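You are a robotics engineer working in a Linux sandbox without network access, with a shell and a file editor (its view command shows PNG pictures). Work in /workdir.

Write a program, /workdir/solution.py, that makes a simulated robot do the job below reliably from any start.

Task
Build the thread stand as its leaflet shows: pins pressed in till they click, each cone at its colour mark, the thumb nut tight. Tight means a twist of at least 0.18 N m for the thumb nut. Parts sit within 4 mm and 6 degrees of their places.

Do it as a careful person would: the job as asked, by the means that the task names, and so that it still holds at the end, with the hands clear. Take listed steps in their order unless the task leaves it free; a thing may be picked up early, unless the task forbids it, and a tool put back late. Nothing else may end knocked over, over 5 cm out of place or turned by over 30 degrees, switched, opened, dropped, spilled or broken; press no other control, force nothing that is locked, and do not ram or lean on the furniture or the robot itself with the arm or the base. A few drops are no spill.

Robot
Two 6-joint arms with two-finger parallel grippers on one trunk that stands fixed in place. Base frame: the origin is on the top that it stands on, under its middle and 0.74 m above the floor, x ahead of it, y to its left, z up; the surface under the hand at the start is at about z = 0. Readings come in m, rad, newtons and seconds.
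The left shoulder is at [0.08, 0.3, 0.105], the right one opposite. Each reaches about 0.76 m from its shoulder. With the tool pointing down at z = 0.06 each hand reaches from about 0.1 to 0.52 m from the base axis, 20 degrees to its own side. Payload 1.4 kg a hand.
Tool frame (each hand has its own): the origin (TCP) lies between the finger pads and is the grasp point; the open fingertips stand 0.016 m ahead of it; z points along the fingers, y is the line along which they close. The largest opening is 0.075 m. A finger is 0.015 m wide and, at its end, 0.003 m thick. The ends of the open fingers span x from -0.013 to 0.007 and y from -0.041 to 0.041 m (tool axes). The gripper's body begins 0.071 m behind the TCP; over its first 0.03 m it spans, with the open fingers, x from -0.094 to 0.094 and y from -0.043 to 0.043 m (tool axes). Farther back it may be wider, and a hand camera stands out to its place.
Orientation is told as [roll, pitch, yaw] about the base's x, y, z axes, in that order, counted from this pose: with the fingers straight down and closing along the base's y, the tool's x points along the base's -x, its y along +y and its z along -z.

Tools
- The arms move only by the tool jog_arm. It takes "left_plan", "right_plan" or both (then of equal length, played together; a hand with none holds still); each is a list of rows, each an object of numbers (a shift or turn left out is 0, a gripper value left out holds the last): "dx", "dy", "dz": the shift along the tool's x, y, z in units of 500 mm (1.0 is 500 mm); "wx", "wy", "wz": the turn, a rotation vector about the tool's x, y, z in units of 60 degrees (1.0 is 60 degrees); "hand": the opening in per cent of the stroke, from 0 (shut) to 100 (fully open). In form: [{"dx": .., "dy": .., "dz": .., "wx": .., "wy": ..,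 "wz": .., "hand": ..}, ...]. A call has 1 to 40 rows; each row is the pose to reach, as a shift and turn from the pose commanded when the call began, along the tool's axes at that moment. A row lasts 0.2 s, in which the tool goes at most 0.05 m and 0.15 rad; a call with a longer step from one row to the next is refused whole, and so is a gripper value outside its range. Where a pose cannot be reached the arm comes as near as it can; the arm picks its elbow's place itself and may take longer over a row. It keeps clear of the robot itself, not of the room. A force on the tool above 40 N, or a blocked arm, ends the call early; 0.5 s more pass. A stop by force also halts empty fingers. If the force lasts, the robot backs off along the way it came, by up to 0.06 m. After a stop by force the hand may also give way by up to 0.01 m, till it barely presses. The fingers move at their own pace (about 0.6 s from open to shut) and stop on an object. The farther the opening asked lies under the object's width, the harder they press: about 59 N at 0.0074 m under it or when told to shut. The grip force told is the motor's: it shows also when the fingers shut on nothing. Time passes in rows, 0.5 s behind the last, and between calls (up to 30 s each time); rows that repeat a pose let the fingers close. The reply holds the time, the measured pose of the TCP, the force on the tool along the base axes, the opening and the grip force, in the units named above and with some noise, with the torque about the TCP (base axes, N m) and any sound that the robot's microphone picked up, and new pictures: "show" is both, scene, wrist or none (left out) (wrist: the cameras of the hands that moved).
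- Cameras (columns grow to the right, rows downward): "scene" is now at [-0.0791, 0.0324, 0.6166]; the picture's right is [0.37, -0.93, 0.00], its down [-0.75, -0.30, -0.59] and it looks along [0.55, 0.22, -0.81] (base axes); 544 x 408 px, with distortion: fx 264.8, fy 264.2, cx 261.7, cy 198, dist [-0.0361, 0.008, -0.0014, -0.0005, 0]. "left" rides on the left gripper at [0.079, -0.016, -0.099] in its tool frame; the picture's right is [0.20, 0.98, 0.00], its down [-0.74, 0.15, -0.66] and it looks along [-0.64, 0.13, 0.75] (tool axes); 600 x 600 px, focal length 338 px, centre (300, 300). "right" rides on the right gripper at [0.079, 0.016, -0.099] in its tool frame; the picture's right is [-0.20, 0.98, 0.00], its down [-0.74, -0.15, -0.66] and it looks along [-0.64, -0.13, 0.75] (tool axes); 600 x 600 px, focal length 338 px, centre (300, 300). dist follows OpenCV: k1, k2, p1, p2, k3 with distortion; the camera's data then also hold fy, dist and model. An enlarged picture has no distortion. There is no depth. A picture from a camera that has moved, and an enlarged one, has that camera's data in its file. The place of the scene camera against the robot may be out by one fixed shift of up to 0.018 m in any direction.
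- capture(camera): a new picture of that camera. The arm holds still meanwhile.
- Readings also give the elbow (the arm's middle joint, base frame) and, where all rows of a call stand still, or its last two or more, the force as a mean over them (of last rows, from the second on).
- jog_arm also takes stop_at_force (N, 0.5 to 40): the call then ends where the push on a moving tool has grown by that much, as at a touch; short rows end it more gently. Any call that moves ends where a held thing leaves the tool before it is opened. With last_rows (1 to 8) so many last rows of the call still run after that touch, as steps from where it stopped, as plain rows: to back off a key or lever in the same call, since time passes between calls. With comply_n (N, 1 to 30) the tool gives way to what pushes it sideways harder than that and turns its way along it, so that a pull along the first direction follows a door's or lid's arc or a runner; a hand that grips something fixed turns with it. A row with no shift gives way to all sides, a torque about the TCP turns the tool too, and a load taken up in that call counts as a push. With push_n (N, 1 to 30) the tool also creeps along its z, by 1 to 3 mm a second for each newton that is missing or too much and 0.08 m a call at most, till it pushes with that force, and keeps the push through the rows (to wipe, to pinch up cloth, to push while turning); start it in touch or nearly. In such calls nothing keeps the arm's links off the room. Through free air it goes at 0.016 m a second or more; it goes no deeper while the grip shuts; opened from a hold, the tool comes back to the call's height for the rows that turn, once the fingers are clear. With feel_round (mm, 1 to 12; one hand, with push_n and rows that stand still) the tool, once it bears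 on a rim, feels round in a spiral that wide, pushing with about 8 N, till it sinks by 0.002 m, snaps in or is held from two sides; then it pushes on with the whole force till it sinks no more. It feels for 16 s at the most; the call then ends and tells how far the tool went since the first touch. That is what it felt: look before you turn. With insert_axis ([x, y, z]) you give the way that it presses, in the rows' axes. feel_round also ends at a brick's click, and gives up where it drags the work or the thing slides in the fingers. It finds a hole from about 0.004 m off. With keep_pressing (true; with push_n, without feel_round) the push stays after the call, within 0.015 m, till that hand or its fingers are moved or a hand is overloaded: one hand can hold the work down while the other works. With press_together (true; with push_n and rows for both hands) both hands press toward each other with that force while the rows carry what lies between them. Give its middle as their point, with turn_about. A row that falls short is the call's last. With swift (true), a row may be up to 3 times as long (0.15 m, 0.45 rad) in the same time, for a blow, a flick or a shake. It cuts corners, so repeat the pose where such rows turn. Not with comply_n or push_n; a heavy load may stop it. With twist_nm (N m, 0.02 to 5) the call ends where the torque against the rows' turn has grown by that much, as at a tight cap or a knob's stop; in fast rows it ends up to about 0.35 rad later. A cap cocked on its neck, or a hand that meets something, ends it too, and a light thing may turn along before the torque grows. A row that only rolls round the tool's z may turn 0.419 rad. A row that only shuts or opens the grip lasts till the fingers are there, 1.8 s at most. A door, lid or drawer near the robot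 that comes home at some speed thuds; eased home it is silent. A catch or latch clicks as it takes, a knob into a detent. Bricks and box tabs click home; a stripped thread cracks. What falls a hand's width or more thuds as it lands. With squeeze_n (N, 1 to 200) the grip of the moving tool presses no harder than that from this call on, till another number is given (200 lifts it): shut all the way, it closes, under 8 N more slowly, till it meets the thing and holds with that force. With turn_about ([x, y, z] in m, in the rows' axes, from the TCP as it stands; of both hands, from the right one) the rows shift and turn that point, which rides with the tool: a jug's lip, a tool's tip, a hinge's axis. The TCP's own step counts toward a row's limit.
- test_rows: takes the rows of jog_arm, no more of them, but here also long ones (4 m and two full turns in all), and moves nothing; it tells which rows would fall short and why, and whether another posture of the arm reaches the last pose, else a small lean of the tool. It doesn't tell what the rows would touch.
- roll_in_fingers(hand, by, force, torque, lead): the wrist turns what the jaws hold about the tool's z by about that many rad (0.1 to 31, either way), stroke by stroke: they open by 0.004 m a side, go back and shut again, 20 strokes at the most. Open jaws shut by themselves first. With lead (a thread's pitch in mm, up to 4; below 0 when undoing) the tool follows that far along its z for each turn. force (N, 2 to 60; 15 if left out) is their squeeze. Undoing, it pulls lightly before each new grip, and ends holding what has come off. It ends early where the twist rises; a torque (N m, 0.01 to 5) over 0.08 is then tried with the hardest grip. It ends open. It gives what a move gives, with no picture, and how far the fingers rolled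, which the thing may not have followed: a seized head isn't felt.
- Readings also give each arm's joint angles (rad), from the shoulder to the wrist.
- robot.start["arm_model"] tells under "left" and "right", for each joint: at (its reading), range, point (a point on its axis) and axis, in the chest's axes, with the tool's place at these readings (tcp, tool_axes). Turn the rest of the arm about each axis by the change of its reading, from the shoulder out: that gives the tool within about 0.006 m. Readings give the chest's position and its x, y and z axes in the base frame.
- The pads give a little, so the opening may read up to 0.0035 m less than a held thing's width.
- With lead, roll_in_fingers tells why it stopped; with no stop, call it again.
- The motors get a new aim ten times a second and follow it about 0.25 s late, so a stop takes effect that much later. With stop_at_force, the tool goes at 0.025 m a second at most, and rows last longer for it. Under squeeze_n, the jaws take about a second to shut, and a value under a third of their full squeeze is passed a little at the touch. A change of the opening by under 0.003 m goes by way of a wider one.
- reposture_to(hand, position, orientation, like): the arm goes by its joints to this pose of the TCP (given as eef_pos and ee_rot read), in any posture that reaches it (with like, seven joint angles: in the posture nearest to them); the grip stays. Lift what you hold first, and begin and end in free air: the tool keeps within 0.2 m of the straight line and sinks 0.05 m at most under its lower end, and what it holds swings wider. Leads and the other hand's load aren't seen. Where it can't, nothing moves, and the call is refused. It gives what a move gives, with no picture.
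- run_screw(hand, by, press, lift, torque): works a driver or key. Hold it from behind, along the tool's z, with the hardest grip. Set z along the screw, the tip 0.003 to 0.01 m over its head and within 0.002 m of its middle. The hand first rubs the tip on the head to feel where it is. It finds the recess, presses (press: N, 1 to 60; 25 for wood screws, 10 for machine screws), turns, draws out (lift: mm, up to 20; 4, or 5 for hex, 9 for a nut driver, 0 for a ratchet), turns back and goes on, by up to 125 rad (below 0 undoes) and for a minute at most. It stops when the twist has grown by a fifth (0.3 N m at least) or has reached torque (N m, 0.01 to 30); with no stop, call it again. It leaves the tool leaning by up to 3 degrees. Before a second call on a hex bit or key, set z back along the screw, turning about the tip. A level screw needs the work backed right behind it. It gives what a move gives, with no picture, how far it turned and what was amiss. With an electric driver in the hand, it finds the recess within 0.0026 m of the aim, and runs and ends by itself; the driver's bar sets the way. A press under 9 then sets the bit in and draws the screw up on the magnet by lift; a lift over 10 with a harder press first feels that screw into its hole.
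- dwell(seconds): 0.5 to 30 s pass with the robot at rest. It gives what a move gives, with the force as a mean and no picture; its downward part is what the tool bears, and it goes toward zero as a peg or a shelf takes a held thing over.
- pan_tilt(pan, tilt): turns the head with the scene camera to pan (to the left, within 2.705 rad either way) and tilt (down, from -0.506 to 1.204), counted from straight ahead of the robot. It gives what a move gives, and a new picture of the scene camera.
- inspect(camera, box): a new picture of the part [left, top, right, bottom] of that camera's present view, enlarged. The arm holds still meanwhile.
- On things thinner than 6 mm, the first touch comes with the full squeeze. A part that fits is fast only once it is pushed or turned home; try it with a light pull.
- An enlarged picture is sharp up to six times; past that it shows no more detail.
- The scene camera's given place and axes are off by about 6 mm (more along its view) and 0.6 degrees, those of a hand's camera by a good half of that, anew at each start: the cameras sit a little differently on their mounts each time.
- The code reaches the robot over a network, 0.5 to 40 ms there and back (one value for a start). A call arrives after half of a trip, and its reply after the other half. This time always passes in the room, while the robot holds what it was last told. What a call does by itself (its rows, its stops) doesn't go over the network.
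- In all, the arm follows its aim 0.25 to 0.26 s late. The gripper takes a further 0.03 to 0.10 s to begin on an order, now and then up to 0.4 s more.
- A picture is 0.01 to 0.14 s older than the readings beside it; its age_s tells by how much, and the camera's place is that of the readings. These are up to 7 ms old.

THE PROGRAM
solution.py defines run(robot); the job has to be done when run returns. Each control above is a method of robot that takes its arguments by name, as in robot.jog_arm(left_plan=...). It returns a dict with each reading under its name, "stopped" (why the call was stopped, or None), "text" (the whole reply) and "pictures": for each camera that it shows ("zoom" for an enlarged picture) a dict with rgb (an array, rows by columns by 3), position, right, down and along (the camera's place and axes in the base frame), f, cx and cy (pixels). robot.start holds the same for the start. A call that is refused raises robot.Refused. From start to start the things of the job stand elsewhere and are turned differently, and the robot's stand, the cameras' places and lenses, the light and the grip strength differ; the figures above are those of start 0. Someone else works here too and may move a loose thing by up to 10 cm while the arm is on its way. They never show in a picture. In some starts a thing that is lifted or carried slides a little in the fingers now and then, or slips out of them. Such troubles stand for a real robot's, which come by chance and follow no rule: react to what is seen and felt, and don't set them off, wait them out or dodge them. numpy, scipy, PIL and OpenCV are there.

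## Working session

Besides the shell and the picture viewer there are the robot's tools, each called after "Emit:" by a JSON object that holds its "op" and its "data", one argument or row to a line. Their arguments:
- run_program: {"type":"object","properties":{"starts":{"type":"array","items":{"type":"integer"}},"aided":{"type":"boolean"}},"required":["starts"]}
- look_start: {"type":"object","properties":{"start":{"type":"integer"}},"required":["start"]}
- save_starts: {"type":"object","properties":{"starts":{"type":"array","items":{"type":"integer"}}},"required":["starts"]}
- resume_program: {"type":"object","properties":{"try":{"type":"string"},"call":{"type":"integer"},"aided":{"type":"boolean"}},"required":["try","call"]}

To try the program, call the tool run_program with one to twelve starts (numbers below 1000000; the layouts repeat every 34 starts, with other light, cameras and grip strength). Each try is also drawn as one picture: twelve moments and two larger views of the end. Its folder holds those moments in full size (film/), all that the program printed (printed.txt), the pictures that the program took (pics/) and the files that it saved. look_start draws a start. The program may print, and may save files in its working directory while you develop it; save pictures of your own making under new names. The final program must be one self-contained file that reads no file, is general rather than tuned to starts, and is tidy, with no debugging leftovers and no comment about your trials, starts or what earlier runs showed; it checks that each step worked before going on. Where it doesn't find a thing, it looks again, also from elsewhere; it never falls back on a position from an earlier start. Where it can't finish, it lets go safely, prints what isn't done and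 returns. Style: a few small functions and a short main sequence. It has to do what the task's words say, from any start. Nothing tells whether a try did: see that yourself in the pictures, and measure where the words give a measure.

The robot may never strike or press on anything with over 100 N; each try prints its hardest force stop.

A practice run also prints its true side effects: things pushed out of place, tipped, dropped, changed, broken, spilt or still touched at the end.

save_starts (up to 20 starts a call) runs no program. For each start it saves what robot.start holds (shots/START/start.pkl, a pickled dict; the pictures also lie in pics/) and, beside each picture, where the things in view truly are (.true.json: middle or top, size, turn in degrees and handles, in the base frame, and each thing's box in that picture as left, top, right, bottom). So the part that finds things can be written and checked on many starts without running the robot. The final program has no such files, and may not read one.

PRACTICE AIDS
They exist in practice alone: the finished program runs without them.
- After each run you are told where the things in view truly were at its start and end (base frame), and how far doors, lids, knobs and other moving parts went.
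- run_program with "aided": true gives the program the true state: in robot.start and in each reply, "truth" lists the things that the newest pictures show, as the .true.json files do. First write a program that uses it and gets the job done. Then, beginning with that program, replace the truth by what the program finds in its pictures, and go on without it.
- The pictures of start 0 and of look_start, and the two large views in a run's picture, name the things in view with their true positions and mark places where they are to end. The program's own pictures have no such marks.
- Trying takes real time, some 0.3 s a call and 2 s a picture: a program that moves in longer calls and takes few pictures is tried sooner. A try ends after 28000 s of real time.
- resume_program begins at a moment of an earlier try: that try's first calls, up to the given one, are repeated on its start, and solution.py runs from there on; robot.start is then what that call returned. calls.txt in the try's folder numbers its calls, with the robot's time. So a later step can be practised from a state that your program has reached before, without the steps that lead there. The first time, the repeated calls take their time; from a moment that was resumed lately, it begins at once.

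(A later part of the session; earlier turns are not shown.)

```bash
cd /workdir && cat src/40_* src/45_* src/50_*
```

```text
# ---------------------------------------------------------------- the work place as the robot knows it

SHELF = block((430, 1500), (-1500, 1500), (590, 900))
POLE = [frustum(0, 62, 25, 55), block((-110, 35), (-45, 45), (0, 480)), placed(frustum(480, 90, 720, 90), pose((-0.09, 0, 0)))]
LEAFLET = wrapped([(160, 80, 0), (160, 600, 0), (355, 80, 270), (355, 600, 270), (400, 80, 0)],
                  [(-1, 0, 0.72), (0, 1, 0), (0, -1, 0), UP, -UP, (1, 0, 0)])
FEET = {hand: [placed(frustum(0, 42, 75, 42), pose(shoulder(hand) * [1, 1, 0])),
               placed(frustum(75, 56, 138, 52), pose(shoulder(hand) * [1, 1, 0])),
               placed(block((-37, 37), (-101, 101), (0, 8)), pose(shoulder(hand) * [1, 1, 0]))] for hand in SIDE}
GUARDED = [placed(block((-37, 37), (-101, 101), (0, 72)), pose(shoulder(hand) * [1, 1, 0])) for hand in SIDE]


def read_pose(reply, hand):
    return pose(reply[hand + "_eef_pos"], Rotation.from_euler("xyz", reply[hand + "_ee_rot"]).as_matrix() @ DOWN)


class World:
    """The robot's readings, the parts that have been found, and the pictures that tell where they are."""

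    def __init__(self, robot):
        self.robot, self.belief = robot, Belief()
        self.kit = [Part(kind) for kind in ("base", "rack", "board", "mast", "bar")] + [Part("cone", colour) for colour in THREAD]
        self.kit += [Part(kind) for kind in ("holder", "dish", "pin") for _ in HOLES] + [Part("nut")]
        self.base, self.parts, self.seats, self.joints, self.widths = self.kit[0], [], [], {}, {}
        self.random, self.troubles = np.random.default_rng(0), 0
        self.colours, self.clues, self.clutter = None, {}, np.zeros((0, 3))
        self.note(robot.start)
        self.pictures = dict(robot.start["pictures"])
        self.mounts = {hand: inv(read_pose(robot.start, hand)) @ told_pose(self.pictures[hand]) for hand in SIDE}
        self.arms = {hand: Arm(self, hand) for hand in SIDE}

    def note(self, reply):
        self.just_seen = {}
        for hand in SIDE:
            self.joints[hand] = inverse(hand, read_pose(reply, hand))
            self.widths[hand] = reply[hand + "_grip_width"]
        return reply

    def where(self, part):
        return self.belief.where(part, self.joints)

    def middle(self, part):
        return point(self.where(part), part.middle)

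    def tool(self, hand):
        return self.belief.tool(hand, self.joints[hand])

    def all(self, kind):
        return [part for part in self.parts if part.kind == kind]

    def add(self, part, anchor, sigmas, parent=None):
        """Enters a part anew, with the doubt (mm and degrees, along the parent's axes) about its middle."""
        self.belief.put(part, anchor, sigmas, parent, pose(part.middle, anchor[:3, :3].T))
        part.astray = part.fitted = False
        if part not in self.parts:
            self.parts.append(part)
        return part

    def lose(self, part):
        if part in self.parts:
            self.parts.remove(part)

    def solids(self, *but):
        """The furniture, the arms' feet, the leaflet and the parts, but for some parts and hands."""
        feet = [solid for hand in SIDE if hand not in but for solid in FEET[hand]]
        leaflet = [placed(LEAFLET, self.where(rack)) for rack in self.all("rack")]
        parts = [placed(part.solids, self.where(part)) for part in self.parts if part not in but]
        return np.concatenate([[SHELF] + POLE + feet + leaflet] + parts)

    def view(self, name, picture):
        return View(name, picture, self.joints, self.widths, self.mounts.get(name))

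    def in_sight(self, view, *but):
        """A test that tells which points of the room a view shows."""
        camera = self.belief.camera(view)
        hands = [placed(hand_solids(view.widths[hand]), self.belief.tool(hand, view.joints[hand])) for hand in SIDE]
        solids = np.concatenate([self.solids(*but)[1 + len(POLE):]] + hands)
        arms = [self.balls(hand, view.joints[hand]) for hand in SIDE if hand != view.name]
        bulky = np.r_[:len(LINK_RADII), -len(CAMERA_BALLS):0]

        def test(points):
            eye = camera[:3, 3]
            seen = view.shows(view.pixels(carry(inv(camera), points)))
            seen[seen] = ~hidden(eye, points[seen] + 0.003 * unit(eye - points[seen]), solids, 0.0006)
            for centres, radii in arms:
                seen[seen] = sight_gap(eye, points[seen], centres[bulky], 0.85 * radii[bulky]) > 0
            return seen
        return test

    def balls(self, hand, q, width=None, load=None):
        """Balls that fill an arm where it truly is at these motor angles."""
        width = self.widths[hand] if width is None else width
        centres, radii = arm_balls(hand, q + self.belief.joint_error(hand, q), width, load)
        return carry(self.belief.footing(hand), centres), radii

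    def take_in(self, view, predict, owner, edges_at, least_share, floor, stray=None):
        """Fits edges to a view and, if enough of them are found, lets the filter take in the result.

        With stray, the covariance of a move that the owner may have made, a clearly better fit farther off wins,
        unless a good view since the last move of an arm has ruled that out.
        """
        self.belief.moved_to(view.name, view.joints.get(view.name, view.told[:3, 3]))
        T, H = self.belief.linearise(predict, view.name, owner)
        covariance = H @ self.belief.P @ H.T + floor
        fit = fit_edges(view, edges_at, T, covariance)
        if fit is None:
            return None
        if stray is not None:
            own, known = H[:, self.belief.slots[owner]], self.just_seen.get(owner, np.zeros((6, 6)))
            stray = in_series(stray, known)
            effort = 1200 if fit.share > 0.62 else 5000
            wide = fit.share < 0.92 and fit_edges(view, edges_at, T, covariance + own @ stray @ own.T, effort)
            if wide and wide.share > max(fit.share, least_share) + max(0.08, 4 / wide.count):
                self.belief.fade(owner, 1, stray)
                fit = wide
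            if fit.share > 0.7:
                self.just_seen[owner] = known + own.T @ in_series(fit.information, covariance) @ own
        if fit.share > 0.7:
            view.claim(fit.pose, edges_at(fit.pose))
        if fit.share >= least_share:
            self.belief.update(H, fit.error, in_series(fit.information, floor))
        return fit.share

    def measure(self, view, part, stray=None, least_share=0.5):
        """Measures a part in a view. Gives the share of its edges that were found, or None if it is out of sight."""
        self.belief.rebase(part)
        in_sight, expected = self.in_sight(view, part), self.belief.where(part, view.joints)

        def edges_at(T):
            rows = part.edges(inv(T)[:3, 3])
            return rows[in_sight(carry(expected, rows[:, :3])) & view.shows(view.pixels(carry(T, rows[:, :3])))]

        floor = spread([0.15, 0.15, 0.15, 0.1, 0.1, 10 if part.kind == "mast" else 0.1], pose(part.middle))
        return self.take_in(view, lambda: inv(self.belief.camera(view)) @ self.belief.where(part, view.joints), part,
                            edges_at, least_share, floor, stray)

    def measure_fingers(self, view):
        """The open fingers show how the camera sits on its hand."""
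        return self.take_in(view, lambda: inv(view.mount @ nudge(self.belief[view.name, "mount"])), None,
                            lambda T: finger_edges(view.widths[view.name]), 0.65, spread([0.9, 0.5, 0.9, 0.4, 0.4, 0.4]))

    def camera(self, name):
        if name in SIDE:
            return self.tool(name) @ self.mounts[name] @ nudge(self.belief[name, "mount"])
        return self.belief.camera(self.view(name, self.pictures[name]))

    def turn_head(self, place):
        way = place - self.camera("scene")[:3, 3]
        slope = np.clip(np.arctan2(-way[2], norm(way[:2])), 0.3, 1.15)
        self.pictures["scene"] = self.robot.pan_tilt(pan=float(heading(way)), tilt=float(slope))["pictures"]["scene"]

    def look(self, name, place=None, radius=0.07):
        """A new view of a camera: its whole picture, or an enlarged one of what lies round a place."""
        if place is None:
            return self.view(name, self.robot.capture(camera=name)["pictures"][name])
        if name == "scene" and unit(point(inv(self.camera(name)), place))[2] < np.cos(0.35):
            self.turn_head(place)
        whole, local = self.view(name, self.pictures[name]), point(inv(self.camera(name)), place)
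        half = whole.size / 2 * np.clip(2 * whole.f * radius / max(local[2], 0.01) / whole.size[1], 1 / 6, 1)
        middle = np.clip(whole.pixels(local), half, whole.size - half)
        box = np.r_[middle - half, middle + half].round().astype(int).tolist()
        return self.view(name, self.robot.inspect(camera=name, box=box)["pictures"]["zoom"])


# ---------------------------------------------------------------- moving an arm

DROOP = np.array([0, 0.17, 0.17, 0.13, 0, 0])
RUN_UP = np.array([12, 12, 12, 20, 20, 20]) * 1e-3
STIFFNESS = np.array([80, 80, 80, 10, 10, 10])
TUCKED = np.array([0, -0.6, 2.0, 1.42, 0, 0])
RAISED = np.array([0, 0.3, 0.85, 1.3, 0, 0])
PARKED = {hand: np.array([-0.5 * side, -0.7, 1.62, 0.5, 0, 1.5 * side]) for hand, side in SIDE.items()}
LINKS, FINGERS = len(LINK_RADII), 2 * len(FINGER_BALLS)
PADDING = np.repeat([0.012, 0, 0.004], [LINKS, FINGERS, len(BODY_BALLS) + len(CAMERA_BALLS)])


def friction(hand, q):
    """How far the joints trail their command, which grows with the weight that they bear."""
    return ([7.5, 10, 10, 20, 18, 14] + abs(weight_torques(*chain(hand, q))) * [0, 2.1, 2.1, 6, 3, 0]) * 1e-3


def ball_gaps(centres, radii, others, other_radii):
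    squares = (centres ** 2).sum(-1)[..., None] + (others ** 2).sum(-1)[..., None, :]
    squares -= 2 * centres @ np.swapaxes(others, -1, -2)
    return (np.sqrt(np.maximum(squares, 0)) - radii[:, None] - other_radii).min((-1, -2))


def clearance(world, hand, q, solids, width=None, load=None):
    """For many motor angles, how far the arm and its load keep from the solids, the table and the arm itself."""
    centres, radii = world.balls(hand, q, width, load)
    radii[:len(PADDING)] += PADDING
    outer, outer_radii = centres[:, 4:], radii[4:]
    gaps = np.min([distance(outer, solids), distance(outer, np.array(FEET[hand] + GUARDED)) - 0.01, outer[..., 2]], axis=0) - outer_radii
    own = ball_gaps(centres[:, LINKS:], radii[LINKS:], centres[:, :7], LINK_RADII[:7]) - 0.004
    return np.minimum(gaps.min(-1), own)


def row_lengths(hand, path):
    """The steps of a path of joint angles, as shares of the longest row."""
    poses = forward(hand, path)
    steps = six(inv(poses[:-1]) @ poses[1:])
    return np.max([norm(steps[:, :3], axis=1) / 0.05, norm(steps[:, 3:], axis=1) / 0.15,
                   abs(np.diff(path, axis=0)).max(1) / 0.2], axis=0)


def subdivided(path, counts):
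    counts = np.broadcast_to(counts, len(path) - 1)
    return np.vstack([path[:1]] + [np.linspace(a, b, n + 1)[1:] for a, b, n in zip(path, path[1:], counts)])


def timed(hand, path, speed):
    """Joint angles row by row along a path, at a share of the top speed, with a soft start and end."""
    path = subdivided(np.array(path), 12)
    times = np.r_[0, np.cumsum(row_lengths(hand, path) / speed + 1e-9)]
    ticks = np.arange(int(min(times[-1] + 2.6, 2 * times[-1] + 1)))
    gone = np.r_[0, np.cumsum(np.minimum(np.minimum(ticks + 0.9, ticks[::-1] + 0.4) / 2, 1))]
    return np.transpose([np.interp(gone / gone[-1] * times[-1], times, joint) for joint in path.T])


def route(world, hand, start, goal, gaps):
    """Motor angles on a short free way from start to goal, by a road map whose roads are tested as they are needed."""
    ends = np.array([start, goal])
    end_gaps = gaps(ends)

    def free(a, b):
        path = np.linspace(a, b, int(3 * row_lengths(hand, np.linspace(a, b, 6)).sum()) + 4)
        eased = np.minimum(end_gaps - 0.002, 0.5 * end_gaps) + 0.03 * abs(path[:, None] - ends).max(-1)
        needed = np.minimum(eased.min(1), 0.022)
        return (leeway(path).min() > min(0.03, leeway(ends).min() - 0.01)
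                and all((gaps(path[k::3]) > needed[k::3]).all() for k in range(3)))

    if free(start, goal):
        return ends
    random = world.random
    raised = shifted(forward(hand, np.repeat(ends, 150, axis=0)), random.normal(0.05 * UP, 0.035, (300, 3)))
    middles = np.linspace(start, goal, 300) + random.normal(size=(300, 6)) * [0.3, 0.3, 0.3, 0.4, 0.3, 0.4]
    middles[:, 1:4] += random.random((300, 1)) * ([-0.1, 1.5, 0.9] - middles[:, 1:4])
    stops = np.vstack([inverse(hand, raised @ nudge(random.normal(size=(300, 6)) * np.repeat([0, 0.2], 3))), middles])
    stops = stops[leeway(stops) > 0.06]
    stops = np.vstack([ends, random.permutation(stops[gaps(stops) > 0.026])[:110]])
    costs = norm((stops[:, None] - stops) * [1.5, 1.5, 1.2, 1, 1, 1], axis=-1) ** 1.15 + 0.15
    tested = set()
    for _ in range(700):
        before, way = dijkstra(costs, indices=1, return_predecessors=True)[1], [0]
        while way[-1] > 1 or len(way) == 1:
            way.append(before[way[-1]])
        if way[-1] < 0:
            break
        for a, b in zip(way, way[1:]):
            if (a, b) not in tested and not free(stops[a], stops[b]):
                costs[a, b] = costs[b, a] = np.inf
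                costs[:, [a, b]] += 0.08
                break
            tested.add((a, b))
        else:
            return stops[way]
    raise Failed(f"no free way for the {hand} arm")


class Arm:
    """One arm. Its joints trail their command by their friction, so the command leads by what was last needed."""

    def __init__(self, world, hand):
        self.world, self.robot, self.hand = world, world.robot, hand
        self.command, self.leads = self.q.copy(), {way: way - DROOP for way in (-1, 1)}
        self.heard, self.twist, self.mishaps = "", 0.0, []

    @property
    def q(self):
        return self.world.joints[self.hand]

    @property
    def tool(self):
        return self.world.tool(self.hand)

    @property
    def width(self):
        return self.world.widths[self.hand]

    @property
    def load(self):
        return next((part for part in self.world.parts if part.parent == self.hand), None)

    def jog(self, rows, **options):
        """Runs some rows, and tells why the arm was stopped, if it was."""
        try:
            reply = self.world.note(self.robot.jog_arm(**{self.hand + "_plan": rows}, **options))
        except self.robot.Refused as refusal:
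            self.relax()
            raise Failed(f"a move of the {self.hand} arm was refused: {refusal}") from refusal
        self.heard += str(reply.get("heard") or "")
        self.twist = reply[self.hand + "_ft_torque"][2]
        if reply["stopped"] or any("out of reach" in key for key in reply):
            self.relax()
        return reply["stopped"]

    def relax(self):
        """Makes the present pose the commanded one."""
        T = forward(self.hand, self.q)
        self.command = self.q.copy()
        try:
            angles = Rotation.from_matrix(T[:3, :3] @ DOWN).as_euler("xyz")
            self.world.note(self.robot.reposture_to(hand=self.hand, position=T[:3, 3].tolist(), orientation=angles.tolist()))
        except self.robot.Refused:
            pass

    def play(self, commands, **options):
        """Sends joint angles as rows, and fails where the arm is stopped."""
        path = np.vstack([self.command, np.clip(commands, LOWEST, HIGHEST)])
        path = subdivided(path, (row_lengths(self.hand, path) / 0.95).astype(int) + 1)[1:]
        for piece in np.array_split(path, (len(path) - 1) // 40 + 1):
            steps = six(inv(forward(self.hand, self.command)) @ forward(self.hand, piece)) / np.repeat([0.5, 60 * DEG], 3)
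            self.command = piece[-1]
            reason = self.jog([dict(zip(("dx", "dy", "dz", "wx", "wy", "wz"), step)) for step in steps.tolist()], **options)
            if reason:
                raise Stopped(reason.split(";")[0])

    def follow(self, *legs, learn=True, force=np.zeros(3), **options):
        """Follows legs (motor angles, speed) in one go. Each joint's command leads the way in which it last went."""
        path = [self.q]
        for stops, speed in legs:
            path += list(timed(self.hand, [path[-1], *stops], speed)[1:])
        ways, turned, commands = np.zeros(6, int), path[0], []
        for before, q, drag in zip(path, path[1:], friction(self.hand, path)[1:]):
            turning = (abs(q - before) > 2e-4) & (np.sign(q - before) != ways)
            ways, turned = np.where(turning, np.sign(q - before), ways), np.where(turning, before, turned)
            lead = drag * (self.leads[1] * (1 + ways) + self.leads[-1] * (1 - ways)) / 2 + self.bend(q, force, TIP)
            commands += [before + lead, q + lead] if turning.any() and abs(q - before).max() < 0.03 else [q + lead]
        self.play(commands, **options)
        for way in (-1, 1) if learn else ():
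            lead = way * np.clip(way * (self.command - self.q) / friction(self.hand, self.q), 0.25, 2.2)
            trust = np.clip(norm((forward(self.hand, path[-1]) - forward(self.hand, self.q))[:3, 3]) / 0.003, 0.5, 1)
            self.leads[way] = self.leads[way] + trust * (way * (path[-1] - turned) > 0.008) * (lead - self.leads[way])

    def motors(self, T):
        q = self.world.belief.motors(self.hand, T)
        if leeway(q).min() < -0.01:
            raise Failed(f"out of the {self.hand} arm's reach")
        return q

    def slide(self, T, speed=0.25, **options):
        """Takes the tool straight to a pose."""
        self.follow((self.motors(between(self.tool, T, np.linspace(0, 1, 7)[1:])), speed), **options)

    def approach(self, start, T, speed=0.06, **options):
        """Goes straight from start to T, after a run-up that leaves every joint on a known side of its friction."""
        path = self.motors(between(start, T, np.linspace(0, 1, 7)))
        back = path[0] - np.where(path[1] - path[0] > -3e-4, RUN_UP, -RUN_UP)
        self.follow(([back], 0.2))
        self.follow((path[:1], 0.06), (path[1:], speed), **options)

    def miss(self, T, tip=(0, 0, 0)):
        return point(T, tip) - point(self.tool, tip)

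    def travel(self, goal, opening=None):
        """Goes to motor angles round all that is in the way."""
        world, other, part = self.world, OTHER[self.hand], self.load
        solids, other_arm = world.solids(self.hand, part), world.balls(other, world.joints[other])
        load = part and np.c_[carry(world.belief.own(part), part.balls[:, :3]), part.balls[:, 3]]
        bulky = np.r_[:LINKS, LINKS:len(other_arm[1]):4, -1]

        def gaps(q):
            apart = ball_gaps(*world.balls(self.hand, q, None, load), other_arm[0][bulky], other_arm[1][bulky] + 0.02)
            return np.minimum(apart, clearance(world, self.hand, q, solids, None, load))

        if abs(goal - self.q).max() > 0.03:
            self.follow((route(world, self.hand, self.q, goal, gaps)[1:], 0.65 if part else 0.85), learn=False)
        if abs(goal - self.q).max() > 0.04:
            self.relax()
        if abs(goal - self.q).max() > 0.12:
            raise Failed(f"the {self.hand} arm doesn't get there")
        if opening is not None and abs(opening - self.width) > 0.003:
            self.open(opening)

    def open(self, width):
        self.jog([{"hand": float(min(100 * width / STROKE, 100))}])

    def shut(self, force):
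        self.jog([{"hand": 0}], squeeze_n=force)

    def withdraw(self, gap):
        """Opens the fingers by a gap and draws them back."""
        self.relax()
        self.open(self.width + 0.002 + gap)
        path = self.world.belief.motors(self.hand, between(self.tool, backed(self.tool), np.linspace(0, 1, 7)))
        self.follow((np.clip(path, LOWEST, HIGHEST), 0.2), learn=False)

    def bend(self, q, force, tip):
        """How far the commands must lead for a force at a point of the tool's frame."""
        true = q + self.world.belief.joint_error(self.hand, q)
        return jacobian(self.hand, true).T @ np.r_[force, np.cross(forward(self.hand, true)[:3, :3] @ tip, force)] / STIFFNESS

    def push(self, T, force, tip, shakes=4):
        """Holds the tool at a pose and pushes with a force at a point of its frame, shaking the friction off."""
        aim = self.motors(T) + self.bend(self.motors(T), force, tip)
        shaking = np.outer((-1) ** np.arange(shakes), friction(self.hand, aim) * [0.9, 0.9, -0.9, 0.9, -0.9, 0.9]).repeat(2, axis=0)
        self.play(np.vstack([np.linspace(self.command, aim, 3 + int(norm(force) / 5))[1:], aim + shaking, aim]))


def use(world, hand):
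    """An arm, after the other has gone out of its way."""
    other = world.arms[OTHER[hand]]
    if not other.load:
        other.travel(PARKED[other.hand])
    return world.arms[hand]


def park(world):
    for hand in sorted(SIDE, key=lambda hand: -world.tool(hand)[2, 3]):
        world.arms[hand].travel(PARKED[hand])


# ---------------------------------------------------------------- choosing how to hold a part

TIP, PAD = np.array([-0.001, 0, 0.01]), np.array([-0.002, 0, 0.004])
Grip = namedtuple("Grip", "pose width cost taken", defaults=[False])


def grips(place, leans, best_lean, width, cost=0.0, axes=np.eye(3), pad=TIP):
    """Tool poses in a part's frame, with the pads about a place (mm) and the fingers leaning by these degrees."""
    return [Grip(pose(np.multiply(place, MM), axes @ turn(1, -lean * DEG) @ DOWN) @ pose(-pad), width * MM,
                 cost + min(((lean - best_lean) / 45) ** 2, 2)) for lean in leans]


def all_round(step):
    return [*range(-180, -60, 20), *range(-60, 61, step), *range(80, 180, 20)]


GRIPS = {
    "pin": grips(68 * UP, range(-30, 76, 10), 25, 8, pad=PAD) + grips(40 * UP, all_round(30), 25, 8, 3),
    "dish": grips(11.5 * UP, all_round(12), 25, 58) + grips(14 * UP, range(-36, 61, 12), 25, 58, 2),
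    "holder": grips(9.5 * UP, all_round(12), 20, 34.5) + grips(13 * UP, range(-36, 61, 12), 20, 34.5, 1.5)
              + [grip for side in (1, -1) for grip in grips((0, 3 * -side, 20), [0], 0, 40, 4, turn(0, side * np.pi / 2))],
    "cone": grips(80 * UP, range(-84, 85, 12), 25, 40) + grips(50 * UP, all_round(15), 0, 44, 0.6),
    "mast": [grip for width, axes in ((12, np.eye(3)), (16, turn(2, np.pi / 2)))
             for height, cost, pad in ((170, 0, PAD), (140, 0.2, PAD), (95, 1, TIP))
             for grip in grips(height * UP, range(-108, 109, 12), 50, width, cost, axes, pad)],
    "bar": [grip for x, cost in ((0, 0), (-35, 0.3), (-70, 1.5), (70, 2.5))
            for grip in grips((x, 0, 3), range(-32, 49, 8), 25, 18, cost)]
           + [grip for x, cost in ((28, 0), (-60, 1.5)) for side in (1, -1)
              for grip in grips((x, 0, 4), range(-30, 31, 15), 0, 8, cost, turn(0, side * np.pi / 2), PAD)],
    "nut": grips(11.5 * UP, all_round(15) + [22, 38, 70], 30, 28),
}
BAR_ENDS = grips((-112, 0, 3), range(-48, 85, 12), 40, 18) + [
    grip for side in (1, -1) for grip in grips((-112, 0, 4), range(-45, 46, 15), 0, 8, 1, turn(0, side * np.pi / 2), PAD)]
SPINS = {"mast": 2, "bar": 2}
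SQUEEZE = {"pin": 200, "dish": 25, "holder": 30, "cone": 30, "mast": 200, "bar": 200, "nut": 200}
TAKING_GAP, NARROW_GAP, LEAVING_GAP, LIFT, BACK_OFF = 0.024, 0.009, 0.014, 0.035, 0.045


def backed(T, length=BACK_OFF):
    """The tool drawn back from a grip."""
    return shifted(T, length * unit(0.35 * (UP - T[..., 2:3, 1] * T[..., :3, 1]) - T[..., :3, 2]))


def spins(part, count=24):
    """The turns about its axis that leave a part looking the same."""
    count = SPINS.get(part.kind, count)
    return spin(np.arange(count) * 2 * np.pi / count)


def posture_costs(q, least_room=0.045):
    """What it costs to go through a few postures (first axis), for many such runs."""
    room = leeway(q).min(0)
    return np.where(room > least_room, 0.04 / np.maximum(room - 0.02, 0.01) + (q[0, ..., 4:] ** 2) @ [0.4, 0.12], np.inf)


def hold_costs(world, part, hand, tools, grip, gap, rise, solids, watched=None):
    """What each of these tool poses costs: the fingers, opened by a gap, must get in or out, and the part must rise.

    Postures in which something went wrong cost more, and after repeated trouble less room will do.
    """
    q = world.belief.motors(hand, np.array([tools, backed(tools, BACK_OFF / 2), backed(tools),
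                                            shifted(tools, UP * rise / 2), shifted(tools, UP * rise)]))
    least_room, least_gap = (0.015, -0.003) if grip.taken else (0.04, -0.0015) if world.troubles > 1 else (0.06, 0.0005)
    costs = posture_costs(q, least_room) + sum(2 * np.exp(-6 * ((q[1] - at) ** 2).sum(1)) for at in world.arms[hand].mishaps)
    at = np.flatnonzero(np.isfinite(costs))
    if len(at):
        with_part = np.concatenate([solids, placed(part.solids, tools[0] @ inv(grip.pose))])
        opened = clearance(world, hand, q[:3, at].reshape(-1, 6), with_part, min(grip.width + gap, STROKE))
        risen = clearance(world, hand, q[3:, at].reshape(-1, 6), solids, grip.width)
        gaps = np.r_[opened, risen].reshape(5, -1)
        costs[at] += np.where(gaps.min(0) > least_gap, grip.cost + (0.002 / np.maximum(gaps, 0.001)).sum(0), np.inf)
        if watched is not None:
            centres, radii = world.balls(hand, q[4, at], grip.width)
            costs[at] += 0.8 * (sight_gap(world.camera("scene")[:3, 3], watched[None], centres, radii)[:, 0] < 0.006)
    return costs


def choices(world, part, hand):
    """The grip that a hand has on a part, or those with which it may take it."""
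    if part.parent == hand:
        return [Grip(inv(world.belief.own(part)), world.widths[hand] + 0.002, 0, True)]
    return GRIPS[part.kind]


def ways_to_hold(world, part, hand, T, gap, rise, watched=None, among=None):
    """For each grip of a part that is at T, or turned in a way that looks the same: the least cost and its tool pose."""
    turned, solids, ways = T @ spins(part, 24 + 10 * min(world.troubles, 4)), world.solids(hand, part), []
    for grip in among or choices(world, part, hand):
        costs = hold_costs(world, part, hand, turned @ grip.pose, grip, gap, rise, solids, watched)
        ways.append((costs.min(), turned[costs.argmin()] @ grip.pose))
    return [np.array(column) for column in zip(*ways)]
```

```bash
cd /workdir && cat src/35_* src/55_*
```

```text
# ---------------------------------------------------------------- measuring in pictures

Fit = namedtuple("Fit", "error information share pose count")


def told_pose(picture):
    left, _, right = np.linalg.svd(np.transpose([picture["right"], picture["down"], picture["along"]]))
    return pose(picture["position"], left @ right)


def sample(image, pixels):
    """Values of an image between its pixels."""
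    flat = (pixels.reshape(-1, 2) - 0.5).astype("f4")
    grid = np.pad(flat, ((0, 1024 - len(flat) % 1024), (0, 0))).reshape(-1, 1024, 2)
    values = cv2.remap(image, grid, None, cv2.INTER_LINEAR, borderMode=cv2.BORDER_REPLICATE)
    return values.reshape((-1,) + image.shape[2:])[:len(flat)].reshape(pixels.shape[:-1] + image.shape[2:])


class View:
    """A picture without distortion, with the state of the robot when it was taken."""

    def __init__(self, name, picture, joints, widths, mount=None):
        self.name, self.rgb, self.told, self.mount = name, picture["rgb"], told_pose(picture), mount
        self.f, self.centre = picture["f"], np.array([picture["cx"], picture["cy"]])
        self.size = np.array(self.rgb.shape[1::-1])
        self.joints, self.widths, self.blurred = dict(joints), dict(widths), {}
        self.unclaimed = np.full(self.rgb.shape[:2], 99, "f4")
        if name in SIDE:
            self.joints[name] = inverse(name, self.told @ inv(mount))

    @cached_property
    def hsv(self):
        """Hue, saturation and brightness, with the pale table as white."""
        smooth = cv2.GaussianBlur(self.rgb.astype("f4"), (0, 0), 1) + 1
        some = smooth[::6, ::6].reshape(-1, 3)
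        pale = some[(some.min(1) > 0.7 * some.max(1)) & (some[:, 1] > 0.55 * np.percentile(some[:, 1], 95))]
        return cv2.cvtColor(smooth / np.median(pale if len(pale) > 100 else some[:, 1:2], axis=0), cv2.COLOR_RGB2HSV)

    def pixels(self, points):
        """Pixels of points given in the camera's frame."""
        return points[..., :2] / np.maximum(points[..., 2:], 1e-3) * self.f + self.centre

    def shows(self, pixels, border=3):
        return ((pixels > border) & (pixels < self.size - border)).all(-1)

    def at(self, image, pixels):
        columns, rows = np.clip(pixels, 0, self.size - 1).astype(int).T
        return image[rows, columns]

    def colours(self, pixels):
        return self.at(self.hsv, pixels)

    def claim(self, T, rows):
        """Marks the edges of a thing as explained, so that no other is fitted to them; keeps the distance from them."""
        free = np.ones(self.rgb.shape[:2], "u1")
        ends = np.stack([self.pixels(carry(T, rows[:, :3] + way * rows[:, 3:6])) for way in (-0.002, 0.002)], 1)
        cv2.polylines(free, ends.astype("i4"), False, 0)
        self.unclaimed = np.minimum(self.unclaimed, cv2.distanceTransform(free, cv2.DIST_L2, 3))

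    def tones(self, blur=0.7):
        """Log red, green and blue and the saturation, after a blur."""
        blur = 0.7 * 1.4 ** round(np.log(blur / 0.7) / np.log(1.4))
        if blur not in self.blurred:
            logs = np.log(cv2.GaussianBlur(self.rgb.astype("f4"), (0, 0), blur) + 15)
            self.blurred[blur] = np.dstack([logs, np.ptp(logs, axis=2)])
        return self.blurred[blur]


def traced(view, T, rows):
    """Pixels of edge points and their unit normals, which point to the edges' inside."""
    pixels, along, inward = (view.pixels(carry(T, rows[:, :3] + 1e-4 * d)) for d in (0, rows[:, 3:6], rows[:, 6:9]))
    normals = unit(along - pixels)[..., ::-1] * [1, -1]
    return pixels, normals * np.where(((inward - pixels) * normals).sum(-1, keepdims=True) < 0, -1, 1)


def contrast(view, pixels, normals, shades, reach):
    """How much (0 to 1) the places pixels[i, :] look like edge i, and the tones inside and outside."""
    across = (reach * normals[:, None]).astype("f4")
    inside, outside = (sample(view.tones(0.7 * reach), pixels + side * across) for side in (1, -1))
    step, unsigned = inside - outside, ~shades.any(1)
    strength = np.maximum((step @ shades[:, :, None].astype("f4"))[..., 0], 0)
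    strength[unsigned] = 0.45 * norm(step[unsigned, :, :3], axis=-1)
    strength *= sample(view.unclaimed, pixels) > 0.7 + 0.7 * reach
    return strength / (strength + 0.06), inside, outside


def pixel_rates(view, T, points):
    """Change of the points' pixels with the six-vector of the pose error."""
    moved = view.pixels(carry(T @ nudge(np.eye(6) * 1e-6), points))
    return np.moveaxis(moved - view.pixels(carry(T, points)), 0, -1) / 1e-6


def edge_scores(view, rows, normals, poses, reach):
    """How well the edges lie on the picture's, for each of many poses."""
    pixels = view.pixels(carry(poses, rows[:, :3])).swapaxes(0, 1).astype("f4")
    looks = contrast(view, pixels, normals, rows[:, 9:], reach)[0]
    return np.where(view.shows(pixels), looks, 0.2).mean(0)


def rough_fit(view, rows, T, covariance, effort):
    """Tries many likely pose errors, from coarse to fine, and gives the one whose edges match best."""
    rows = rows[np.unique(np.linspace(0, len(rows) - 1, 100).astype(int))]
    normals = traced(view, T, rows)[1]
    root = np.linalg.cholesky(covariance)
    rates = np.einsum("ni,nij->nj", normals, pixel_rates(view, T, rows[:, :3]))
    _, sigmas, axes = np.linalg.svd(rates @ root / np.sqrt(len(rows)), full_matrices=False)
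    step = 1.5
    while np.maximum(5 * sigmas / step, 1).prod() > effort:
        step *= 1.15
    random = np.random.default_rng(0)
    tries = 1.25 * random.normal(size=(int(100 + 2.5 * np.maximum(5 * sigmas / step, 1).prod()), 6))
    while True:
        scores = edge_scores(view, rows, normals, T @ nudge(tries @ axes @ root.T), max(1.2, 0.9 * step))
        best = tries[np.argsort(0.004 * (tries ** 2).sum(1) - scores)[:effort // 50]]
        if step < 1.2:
            return root @ axes.T @ best[0]
        children = np.repeat(best, 16, axis=0) + random.normal(size=(16 * len(best), 6)) * np.minimum(0.45 * step / sigmas, 0.4)
        tries, step = np.vstack([best, children]), 0.65 * step


def nearest_edges(view, pixels, normals, shades, reach, grain):
    """For each edge point, how far along its normal the picture's edge lies and how clear it is."""
    steps = np.linspace(-reach, reach, 2 * int(min(reach * 2, 24)) + 1)
    looks, inside, outside = contrast(view, pixels[:, None] + steps[:, None] * normals[:, None], normals, shades, grain)
    steep = norm(np.exp(inside[..., :3]) - np.exp(outside[..., :3]), axis=-1)
    peaks = (steep[:, 1:-1] >= steep[:, :-2]) & (steep[:, 1:-1] > steep[:, 2:])
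    merit = looks[:, 1:-1] * peaks
    best, each = (merit * np.exp(-0.7 * (steps[1:-1] / reach) ** 2)).argmax(1), np.arange(len(pixels))
    before, at, after = (steep[each, best + k] for k in range(3))
    fraction = np.clip(0.5 * (after - before) / np.maximum(2 * at - before - after, 1e-6), -1, 1)
    return steps[best + 1] + fraction * (steps[1] - steps[0]), merit[each, best]


def vagueness(rows):
    """By how many mm edges may be off; those without a known shade are mostly rounded and shiny."""
    return np.where(rows[:, 9:].any(1), 0.06, 0.25)


def fit_edges(view, edges_at, T, covariance, effort=1200):
    """Fits a thing's edges, expected at T in the camera's frame, to a picture.

    Gives the pose error, its information matrix and the share of the edges that were found; None if too few show.
    """
    rows = edges_at(T)
    if len(rows) < 10:
        return None
    covariance = covariance + 1e-12 * np.eye(6)
    error = rough_fit(view, rows, T, covariance, effort)
    per_mm = view.f * MM / np.median(carry(T, rows[:, :3])[:, 2])
    grain, swell = np.clip(0.2 * per_mm, 1, 1.6), 0.0
    prior = np.pad(inv(covariance), (0, 1))
    prior[6, 6] = 1 / (0.3 ** 2 + (1.3 * vagueness(rows).mean() * per_mm) ** 2)
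    for count, reach in enumerate(grain * np.array([6, 5, 4, 3, 3, 3])):
        now = T @ nudge(error)
        rows = edges_at(now) if count in (0, 3) else rows
        if len(rows) < 10:
            return None
        pixels, normals = traced(view, now, rows)
        offsets, clear = nearest_edges(view, pixels, normals, rows[:, 9:], reach, grain)
        A = np.c_[np.einsum("ni,nij->nj", normals, pixel_rates(view, now, rows[:, :3])), np.ones(len(rows))]
        sigma = np.hypot(0.3, vagueness(rows) * per_mm) * np.sqrt(1 + len(rows) / 25)
        aim, state = offsets + A[:, :6] @ error, np.r_[error, swell]
        for _ in range(3):
            weights = np.clip(2.5 * clear - 0.4, 0, 1) / (1 + ((aim - A @ state) / (0.4 * reach)) ** 2) ** 2 / sigma ** 2
            information, pull = A.T * weights @ A, A.T * weights @ aim
            state = np.linalg.solve(information + prior, pull)
        error, swell = state[:6], state[6]
    share = np.mean((clear > 0.25) & (abs(aim - A @ state) < 1.1 * grain))
    tied = information[6, :6] / (information + prior)[6, 6]
    information, pull = information[:6, :6] - np.outer(tied, information[6, :6]), pull[:6] - tied * pull[6]
    return Fit(np.linalg.lstsq(information, pull, rcond=1e-9)[0], information, share, T @ nudge(error), len(rows))


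# ---------------------------------------------------------------- finding things

# Hue (degrees) and its leeway, the range of saturation, and the range of brightness against the table's.
PAINT = {"yellow": (48, 12, 0.62, 1, 0.3, 9), "green": (130, 35, 0.4, 1, 0.12, 9), "red": (356, 13, 0.55, 1, 0.2, 9),
         "blue": (225, 20, 0.45, 1, 0.2, 9), "holder": (0, 180, 0, 0.6, 0, 0.45), "bar": (0, 180, 0, 0.6, 0, 0.5),
         "dish": (0, 180, 0, 0.3, 0.7, 9), "nut": (36, 12, 0.68, 1, 0.2, 9), "wood": (31, 14, 0.3, 0.75, 0.4, 9),
         "base": (225, 50, 0.08, 0.45, 0.35, 0.95), "table": (0, 180, 0, 0.22, 0.5, 9),
         "pin": (0, 180, 0, 1, 0, 9), "mast": (0, 180, 0, 1, 0, 9)}
CELL = 0.004
GRID = np.moveaxis(np.mgrid[0.02:0.62:CELL, -0.95:0.95:CELL, 0:1][..., 0], 0, -1)


def painted(hsv, paint):
    hue, leeway_, low, high, dim, bright = PAINT[paint]
    return ((abs(wrap(hsv[..., 0] - hue, 360)) <= leeway_) & (hsv[..., 1] >= low) & (hsv[..., 1] <= high)
            & (hsv[..., 2] >= dim) & (hsv[..., 2] <= bright))


def top_view(world, views, height, *but):
    """The colours of the work area as seen from above, right for things at this height; NaN where it is hidden."""
    points = GRID.reshape(-1, 3) + height * UP
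    hsv, off_centre = np.full(points.shape, np.nan), np.full(len(points), np.inf)
    for view in views:
        pixels = view.pixels(carry(inv(world.belief.camera(view)), points))
        off = norm(pixels - view.centre, axis=1)
        better = world.in_sight(view, *but)(points) & (off < off_centre)
        hsv[better], off_centre[better] = view.colours(pixels[better]), off[better]
    return hsv.reshape(GRID.shape)


def best_stamp(layers, yaws):
    """The level pose at which oblongs (mask, weight, x, y, half x, half y; mm) cover most of their masks."""
    offsets = np.moveaxis(np.mgrid[-55:56, -55:56], 0, -1) * CELL / MM
    best = (-np.inf, None)
    for yaw in yaws:
        local, score = offsets @ turn(2, yaw)[:2, :2], 0
        for mask, weight, *oblong in layers:
            stamp = (abs(local - oblong[:2]) <= oblong[2:]).all(-1).astype("f4")
            score += weight * cv2.filter2D(mask.astype("f4"), -1, stamp / stamp.sum(), borderType=cv2.BORDER_CONSTANT)
        if score.max() > best[0]:
            best = (score.max(), pose(GRID.reshape(-1, 3)[score.argmax()], turn(2, yaw)))
    return best[1]


def find_slab(world, views, part):
    """Finds the base or one of the two wooden boards."""
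    hsv = top_view(world, views, 0.016, part)
    wood = painted(hsv, "wood") & (ground(world, GRID) == 0)
    if part.kind == "base":
        marks = np.any([painted(hsv, colour) for colour in THREAD], axis=0) & ~wood
        layers = [(marks, 0.25, x / MM, MARK_Y / MM, 18, 8) for x in HOLES]
        layers += [(painted(hsv, "base"), 1, 0, 8, 160, 40), (marks, -1, 0, 8, 160, 40)]
        T = best_stamp(layers, np.arange(0, 360, 4) * DEG)
    elif part.kind == "rack":
        T = best_stamp([(wood, 1, 0, 0, 145, 125), (painted(hsv, "bar"), 0.4, 0, 102, 140, 9)], np.arange(-6, 7, 2) * DEG)
    else:
        T = best_stamp([(wood, 1, 0, 0, 130, 125), (painted(hsv, "table"), -1, 0, 0, 130, 125)], np.arange(-6, 7, 2) * DEG)
    return confirm(world, views, world.add(part, T, [9, 9, 0.05, 0.02, 0.02, 2]), 0.55)


def confirm(world, views, part, least_share):
    """Keeps a newly entered part only if a view shows it there."""
    if max([world.measure(view, part, least_share=least_share) or 0 for view in views]) >= least_share:
        return True
    world.lose(part)
    return False


def stances(part):
    """The poses in which a part may rest on a level plane, with its middle over the origin."""
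    lying = {"cone": 94, "holder": 100, "pin": 91.5, "mast": 90, "nut": 90}
    yaws = turn(2, np.arange(0, 360, 18 if part.size < 0.07 else 6) * DEG)
    turns = list(yaws[:30]) if part.kind == "bar" else [] if part.kind in ("pin", "mast") else [np.eye(3)]
    if part.kind in lying:
        turns += list(yaws @ turn(0, lying[part.kind] * DEG))
    if part.kind in ("dish", "holder", "nut"):
        turns += [DOWN] + list(yaws[::2] @ turn(0, (20 if part.kind == "dish" else 30) * DEG))
    poses = pose(R=np.array(turns)) @ pose(-part.middle)
    return shifted(poses, -np.outer((carry(poses, part.balls[:, :3])[..., 2] - part.balls[:, 3]).min(1), UP))


def ground(world, places):
    """The height of the table, a board or the base under places."""
    heights = np.zeros(places.shape[:-1])
    for kind, top in (("board", BOARD_TOP), ("rack", RACK_TOP), ("base", BASE_TOP)):
        for slab in world.all(kind):
            heights[distance(places * [1, 1, 0] + 0.002 * UP, placed(slab.solids, world.where(slab))) < 0] = top
    return heights


def may_show(view, part, pixels, scale):
    """Which pixels have a part's colour, and edges around them; scale is in pixels a metre."""
    def around(mask, size):
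        return view.at(cv2.blur(mask.astype("f4"), (int(size * scale) + 1,) * 2), pixels)

    coloured, edges = painted(view.hsv, part.colour or part.kind), np.hypot(*np.gradient(view.tones(1)[..., 1])) > 0.025
    if part.kind in ("dish", "pin", "mast"):
        return (around(coloured, 0.03) > 0.7) & (around(edges, 0.02) > 0.04) & (around(edges, 0.05) > 0.06)
    return (around(coloured, 0.015) > 0.6) & (around(coloured, 0.1) < 0.7)


def guesses(world, view, part, near):
    """Poses at which a view may show a part, each with a score."""
    camera, in_sight, resting = world.belief.camera(view), world.in_sight(view), stances(part)
    places = GRID.reshape(-1, 3).copy()
    places = places if near is None else places[norm(places[:, :2] - near[:2], axis=1) < 0.8 * part.size]
    places[:, 2] = ground(world, places) + point(resting[0], part.middle)[2]
    places = places[in_sight(places)]
    local = carry(inv(camera), places)
    likely = may_show(view, part, view.pixels(local), view.f / np.median(np.r_[local[:, 2], 0.5]))
    places, found = places[likely], []
    patches = np.unique((places[:, :2] // 0.06) @ [100, 1], return_inverse=True)[1]
    for patch in (places[patches == k] for k in np.unique(patches)):
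        reach, rays, tried = 0.0022 * view.f / norm(patch[0] - camera[:3, 3]), patch - camera[:3, 3], []
        for stance in resting:
            rise = point(stance, part.middle)[2]
            middles = patch + rays * (rise - point(resting[0], part.middle)[2]) / rays[:, 2:]
            middles += rays * (ground(world, middles) + rise - middles[:, 2])[:, None] / rays[:, 2:]
            poses = shifted(stance, middles - rise * UP)
            T = inv(camera) @ poses[len(poses) // 2]
            rows = part.edges(inv(T)[:3, 3])
            rows = rows[::len(rows) // 60 + 1]
            scores = edge_scores(view, rows, traced(view, T, rows)[1], inv(camera) @ poses, reach)
            tried.append((scores.max(), poses[scores.argmax()]))
        found.append(sorted(tried, key=lambda each: -each[0])[:3] + tried[:1])
    return found


def judged(world, view, part, T):
    """Fits a part that is guessed at T to a view. Gives how well edges and colour then match, and the fitted pose."""
    camera, in_sight = world.belief.camera(view), world.in_sight(view)

    def edges_at(seen):
        rows = part.edges(inv(seen)[:3, 3])
        return rows[in_sight(carry(camera @ seen, rows[:, :3]))]

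    fit = fit_edges(view, edges_at, inv(camera) @ T, spread(resting_doubt(T), pose(part.middle, T[:3, :3].T)))
    if fit is None:
        return 0, T
    eye = inv(fit.pose)[:3, 3]
    if part.kind == "dish" and abs(unit(eye)[2]) < 0.45:
        return 0, T
    match = fit.share * min(1, len(edges_at(fit.pose)) / len(part.edges(eye)) / 2 + 0.55)
    outline = KINDS[part.kind][0](eye, part.colour)[0]
    outline = outline[in_sight(carry(camera @ fit.pose, outline[:, :3]))]
    if part.kind in ("cone", "holder", "nut", "bar") and len(outline):
        pixels, normals = traced(view, fit.pose, outline)
        inside, outside = (painted(view.colours(pixels + side * normals * view.f / fit.pose[2, 3]), part.colour or part.kind)
                           for side in (0.003, -0.003))
        match *= min(1, 0.2 + inside.mean()) * (1 - 0.5 * outside.mean())
    return match, camera @ fit.pose


def resting_doubt(T):
    return [5, 5, 1, 1.5, 1.5, 5] if abs(T[2, 2]) > 0.99 else [6, 6, 6, 7, 7, 8]


def matches(world, views, part, count, near=None):
    """The best places of a part in some views: how well each matches, the pose there, and the view."""
    found, fitted = [(each[0][0], view, each) for view in views for each in guesses(world, view, part, near)], []
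    for _, view, each in sorted(found, key=lambda entry: -entry[0])[:count]:
        place = point(each[0][1], part.middle)
        if near is not None or not any(match > 0.9 and norm(point(T, part.middle) - place) < 0.02 for match, T, _ in fitted):
            fits = [judged(world, view, part, T) for _, T in each]
            fitted.append(max(((match + 0.2 * (tilt(T) < 0.1), T, view) for match, T in fits), key=lambda fit: fit[0]))
    return sorted(fitted, key=lambda entry: -entry[0])


def settle(world, part):
    """Takes in that a loose part touches the ground, unless it plainly lies on something else."""
    def lowest():
        centres = carry(world.where(part), part.balls[:, :3])
        return pose(UP * (centres[:, 2] - part.balls[:, 3] - under).min())

    under = ground(world, carry(world.where(part), part.balls[:, :3]))
    T, H = world.belief.linearise(lowest, part)
    if abs(T[2, 3]) < 0.007:
        world.belief.update(H[2:3], -T[2:3, 3], np.eye(1) / 0.0008 ** 2)


def look_closely(world, view, part, place):
    """Enters a part if a close look shows it near a place. The first view has to do where the close one is blocked."""
    close = world.look(view.name, place, part.size + 0.05)
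    for other in world.parts:
        if distance(place, placed(other.solids, world.where(other))) < 0.03:
            world.measure(close, other, least_share=0.7)
    before, now = (world.in_sight(each)(place + 0.8 * part.size * ring(8)).sum() for each in (view, close))
    for match, T, best in matches(world, [close, view] if now < before else [close], part, 4, place)[:1]:
        if match > 0.66 and confirm(world, [best], world.add(part, T, np.multiply(resting_doubt(T), [3, 3, 1, 1, 1, 1])), 0.6):
            settle(world, part)
    return part in world.parts


def find_loose(world, views, parts):
    """Finds some parts that look alike, as far as the views show them. Those not found get a doubtful place as a clue."""
    model, parts, doubtful = parts[0], list(parts), []
    for match, T, view in matches(world, views, model, 6 + 5 * len(parts)):
        place = point(T, model.middle)
        if parts and match > 0.35 and distance(place, world.solids()) > 0.002 and all(norm(place - at) > 0.015 for at in doubtful):
            if match > 0.5 and look_closely(world, view, parts[-1], place):
                parts.pop()
            else:
                doubtful.append(place)
    world.clues.update(zip(parts, doubtful))


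def find_at(world, views, name, carrier, T, doubt, least_share):
    """Looks whether a missing part of this name sits at a place on another."""
    part, there = next((part for part in missing(world) if part.name == name), None), world.where(carrier) @ T
    if part and all(norm((world.where(other) - there)[:3, 3]) > 0.02 for other in world.all(part.kind)):
        if confirm(world, views, world.add(part, T, doubt, carrier), least_share) and world.belief.own(part)[2, 3] < T[2, 3] - 0.004:
            world.lose(part)


def missing(world):
    return [part for part in world.kit if part not in world.parts]


def find(world, views):
    """Finds the parts that are not known, as far as the views show them."""
    for part in missing(world):
        if part.kind not in GRIPS:
            find_slab(world, views, part)
    for rack in world.all("rack"):
        for kind, T in [("pin", pose(place)) for place in RACK_PINS] + [("mast", pose(RACK_MAST, turn(2, np.pi / 2)))]:
            find_at(world, views, kind, rack, T, [0.3, 0.3, 0.3, 0.7, 0.7, 1], 0.5)
        find_at(world, views, "bar", rack, pose(RACK_BAR), [4, 3, 0.3, 0.3, 0.1, 1.5], 0.5)
    for seat in world.seats:
        if seat.visited:
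            find_at(world, views, seat.name, seat.support, seat.local, [1, 1, 3, 1.5, 1.5, 3], 0.65)
    for name in dict.fromkeys(part.name for part in missing(world) if part.kind in GRIPS):
        find_loose(world, views, [part for part in missing(world) if part.name == name])


def lookouts(world, hand):
    """Free postures in which a hand's camera looks down at the table, each with the camera's pose."""
    q = np.array([posture + [swing * SIDE[hand], 0, 0, 0, 0, roll] for posture in (TUCKED, RAISED)
                  for swing in np.arange(-1.6, 1.7, 0.4) for roll in (-1.8, -0.9, 0, 0.9, 1.8)])
    q += world.random.uniform(-1, 1, q.shape) * [0.2, 0, 0, 0, 0, 0.15]
    q = q[clearance(world, hand, q, world.solids(hand)) > 0.03]
    return [] if world.arms[hand].load else zip(q, world.belief.tool(hand, q) @ world.mounts[hand])


def framed(world, hand, local):
    """Which points, given in the frame of a hand's camera, lie in its picture clear of the fingers."""
    picture = world.view(hand, world.pictures[hand])
    shares = picture.pixels(local) / picture.size
    return ((shares > 0.08) & (shares < [0.92, 0.45])).all(-1)


def shown(world, hand, camera, spots, solids):
    """Which spots the camera of a hand would show from a pose."""
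    good = framed(world, hand, carry(inv(camera), spots))
    good[good] = ~hidden(camera[:3, 3], spots[good], solids, 0.004)
    return good


def watch(world, hand, place, *but):
    """Brings the camera of a free hand to where it sees a place from a new side. Tells whether it can."""
    q = world.random.uniform([-1.4, -0.9, 0.7, -0.2, -0.9, -1.8], [1.4, 0.9, 2.6, 1.4, 0.9, 1.8], (15000, 6))
    q[:, 0] += heading(place - shoulder(hand))
    cameras = world.belief.tool(hand, q) @ world.mounts[hand]
    spots, rays = place + 0.012 * np.vstack([ring(4) / 2, UP]), cameras[:, :3, 3] - place
    former = unit(np.array([world.camera(name)[:3, 3] for name in ("scene", OTHER[hand])]) - place)
    costs = abs(norm(rays, axis=1) - 0.2) + (unit(rays) @ former.T) ** 2 @ [0.3, 0.1] + q[:, 4:] ** 2 @ [0.1, 0.03]
    likely = (leeway(q) > 0.1) & framed(world, hand, carry(inv(cameras), spots)).all(1)
    busy, screens, solids = world.balls(OTHER[hand], world.joints[OTHER[hand]]), world.solids(*but), world.solids(hand)
    for k in sorted(np.flatnonzero(likely), key=costs.__getitem__):
        if (shown(world, hand, cameras[k], spots, screens).all() and sight_gap(place + rays[k], spots, *busy).min() > 0
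                and min(ball_gaps(*world.balls(hand, q[k]), *busy) / 2, clearance(world, hand, q[k:k + 1], solids)[0]) > 0.032):
            with suppress(Failed):
                world.arms[hand].travel(q[k])
                return True
            break
    return False


def take_bearings(world, hand):
    """A whole view of a hand's camera, in which the fingers and the slabs tell how the arm's readings are off."""
    view = world.look(hand)
    if world.widths[hand] > 0.07:
        world.measure_fingers(view)
    for slab in world.all("base") + world.all("rack") + world.all("board"):
        world.measure(view, slab)
    return view


def overview(world):
    """Looks for the missing parts with the head's camera."""
    park(world)
    views = [world.look("scene", np.array([x, y, 0.03]), 0.2) for y in (0.66, 0.33, 0, -0.33, -0.66) for x in (0.18, 0.45)]
    views += [world.look("scene", seat.at()[:3, 3], 0.15) for seat in world.seats if seat.visited and not seat.filled]
    find(world, views)
    colourful = (top_view(world, views, 0.0)[..., 1] > 0.3) & (ground(world, GRID) == 0)
    world.clutter = GRID[cv2.erode(colourful.astype("u1"), np.ones((7, 7))) > 0][::5]
    return views


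def nearest_hand(place):
    return "left" if place[1] > 0 else "right"


def search(world):
    """Looks for the missing parts: with the head's camera, then with the hands' at clues and at what has been seen least."""
    world.clues.clear()
    views = overview(world) if missing(world) else []
    for part, place in list(world.clues.items()):
        with suppress(Failed):
            hand = nearest_hand(place)
            if part in missing(world) and not use(world, hand).load and watch(world, hand, place):
                find(world, [take_bearings(world, hand)])
    if not missing(world):
        return
    spots, solids = GRID[::5, ::5].reshape(-1, 3) + 0.025 * UP, world.solids()
    spots = spots[(norm(abs(spots) - shoulder("left"), axis=1) < 0.62) & (distance(spots, solids) > 0.005)]
    around = (spots[:, None] + 0.02 * ring(4)).reshape(-1, 3)
    unseen = np.where(np.any([world.in_sight(view)(around).reshape(-1, 4).all(1) for view in views], axis=0), 0.03, 1)
    unseen *= np.exp(-((spots[:, 1] - np.mean([0] + [world.middle(part)[1] for part in world.parts])) / 0.55) ** 2)
    posts = [(hand, q, shown(world, hand, camera, spots, solids)) for hand in SIDE for q, camera in lookouts(world, hand)]
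    for _ in range(10):
        if missing(world) and posts:
            hand, q, good = posts.pop(np.argmax([unseen @ good for _, _, good in posts]))
            with suppress(Failed):
                use(world, hand).travel(q)
                find(world, [take_bearings(world, hand)])
                unseen[good] *= 0.03
```

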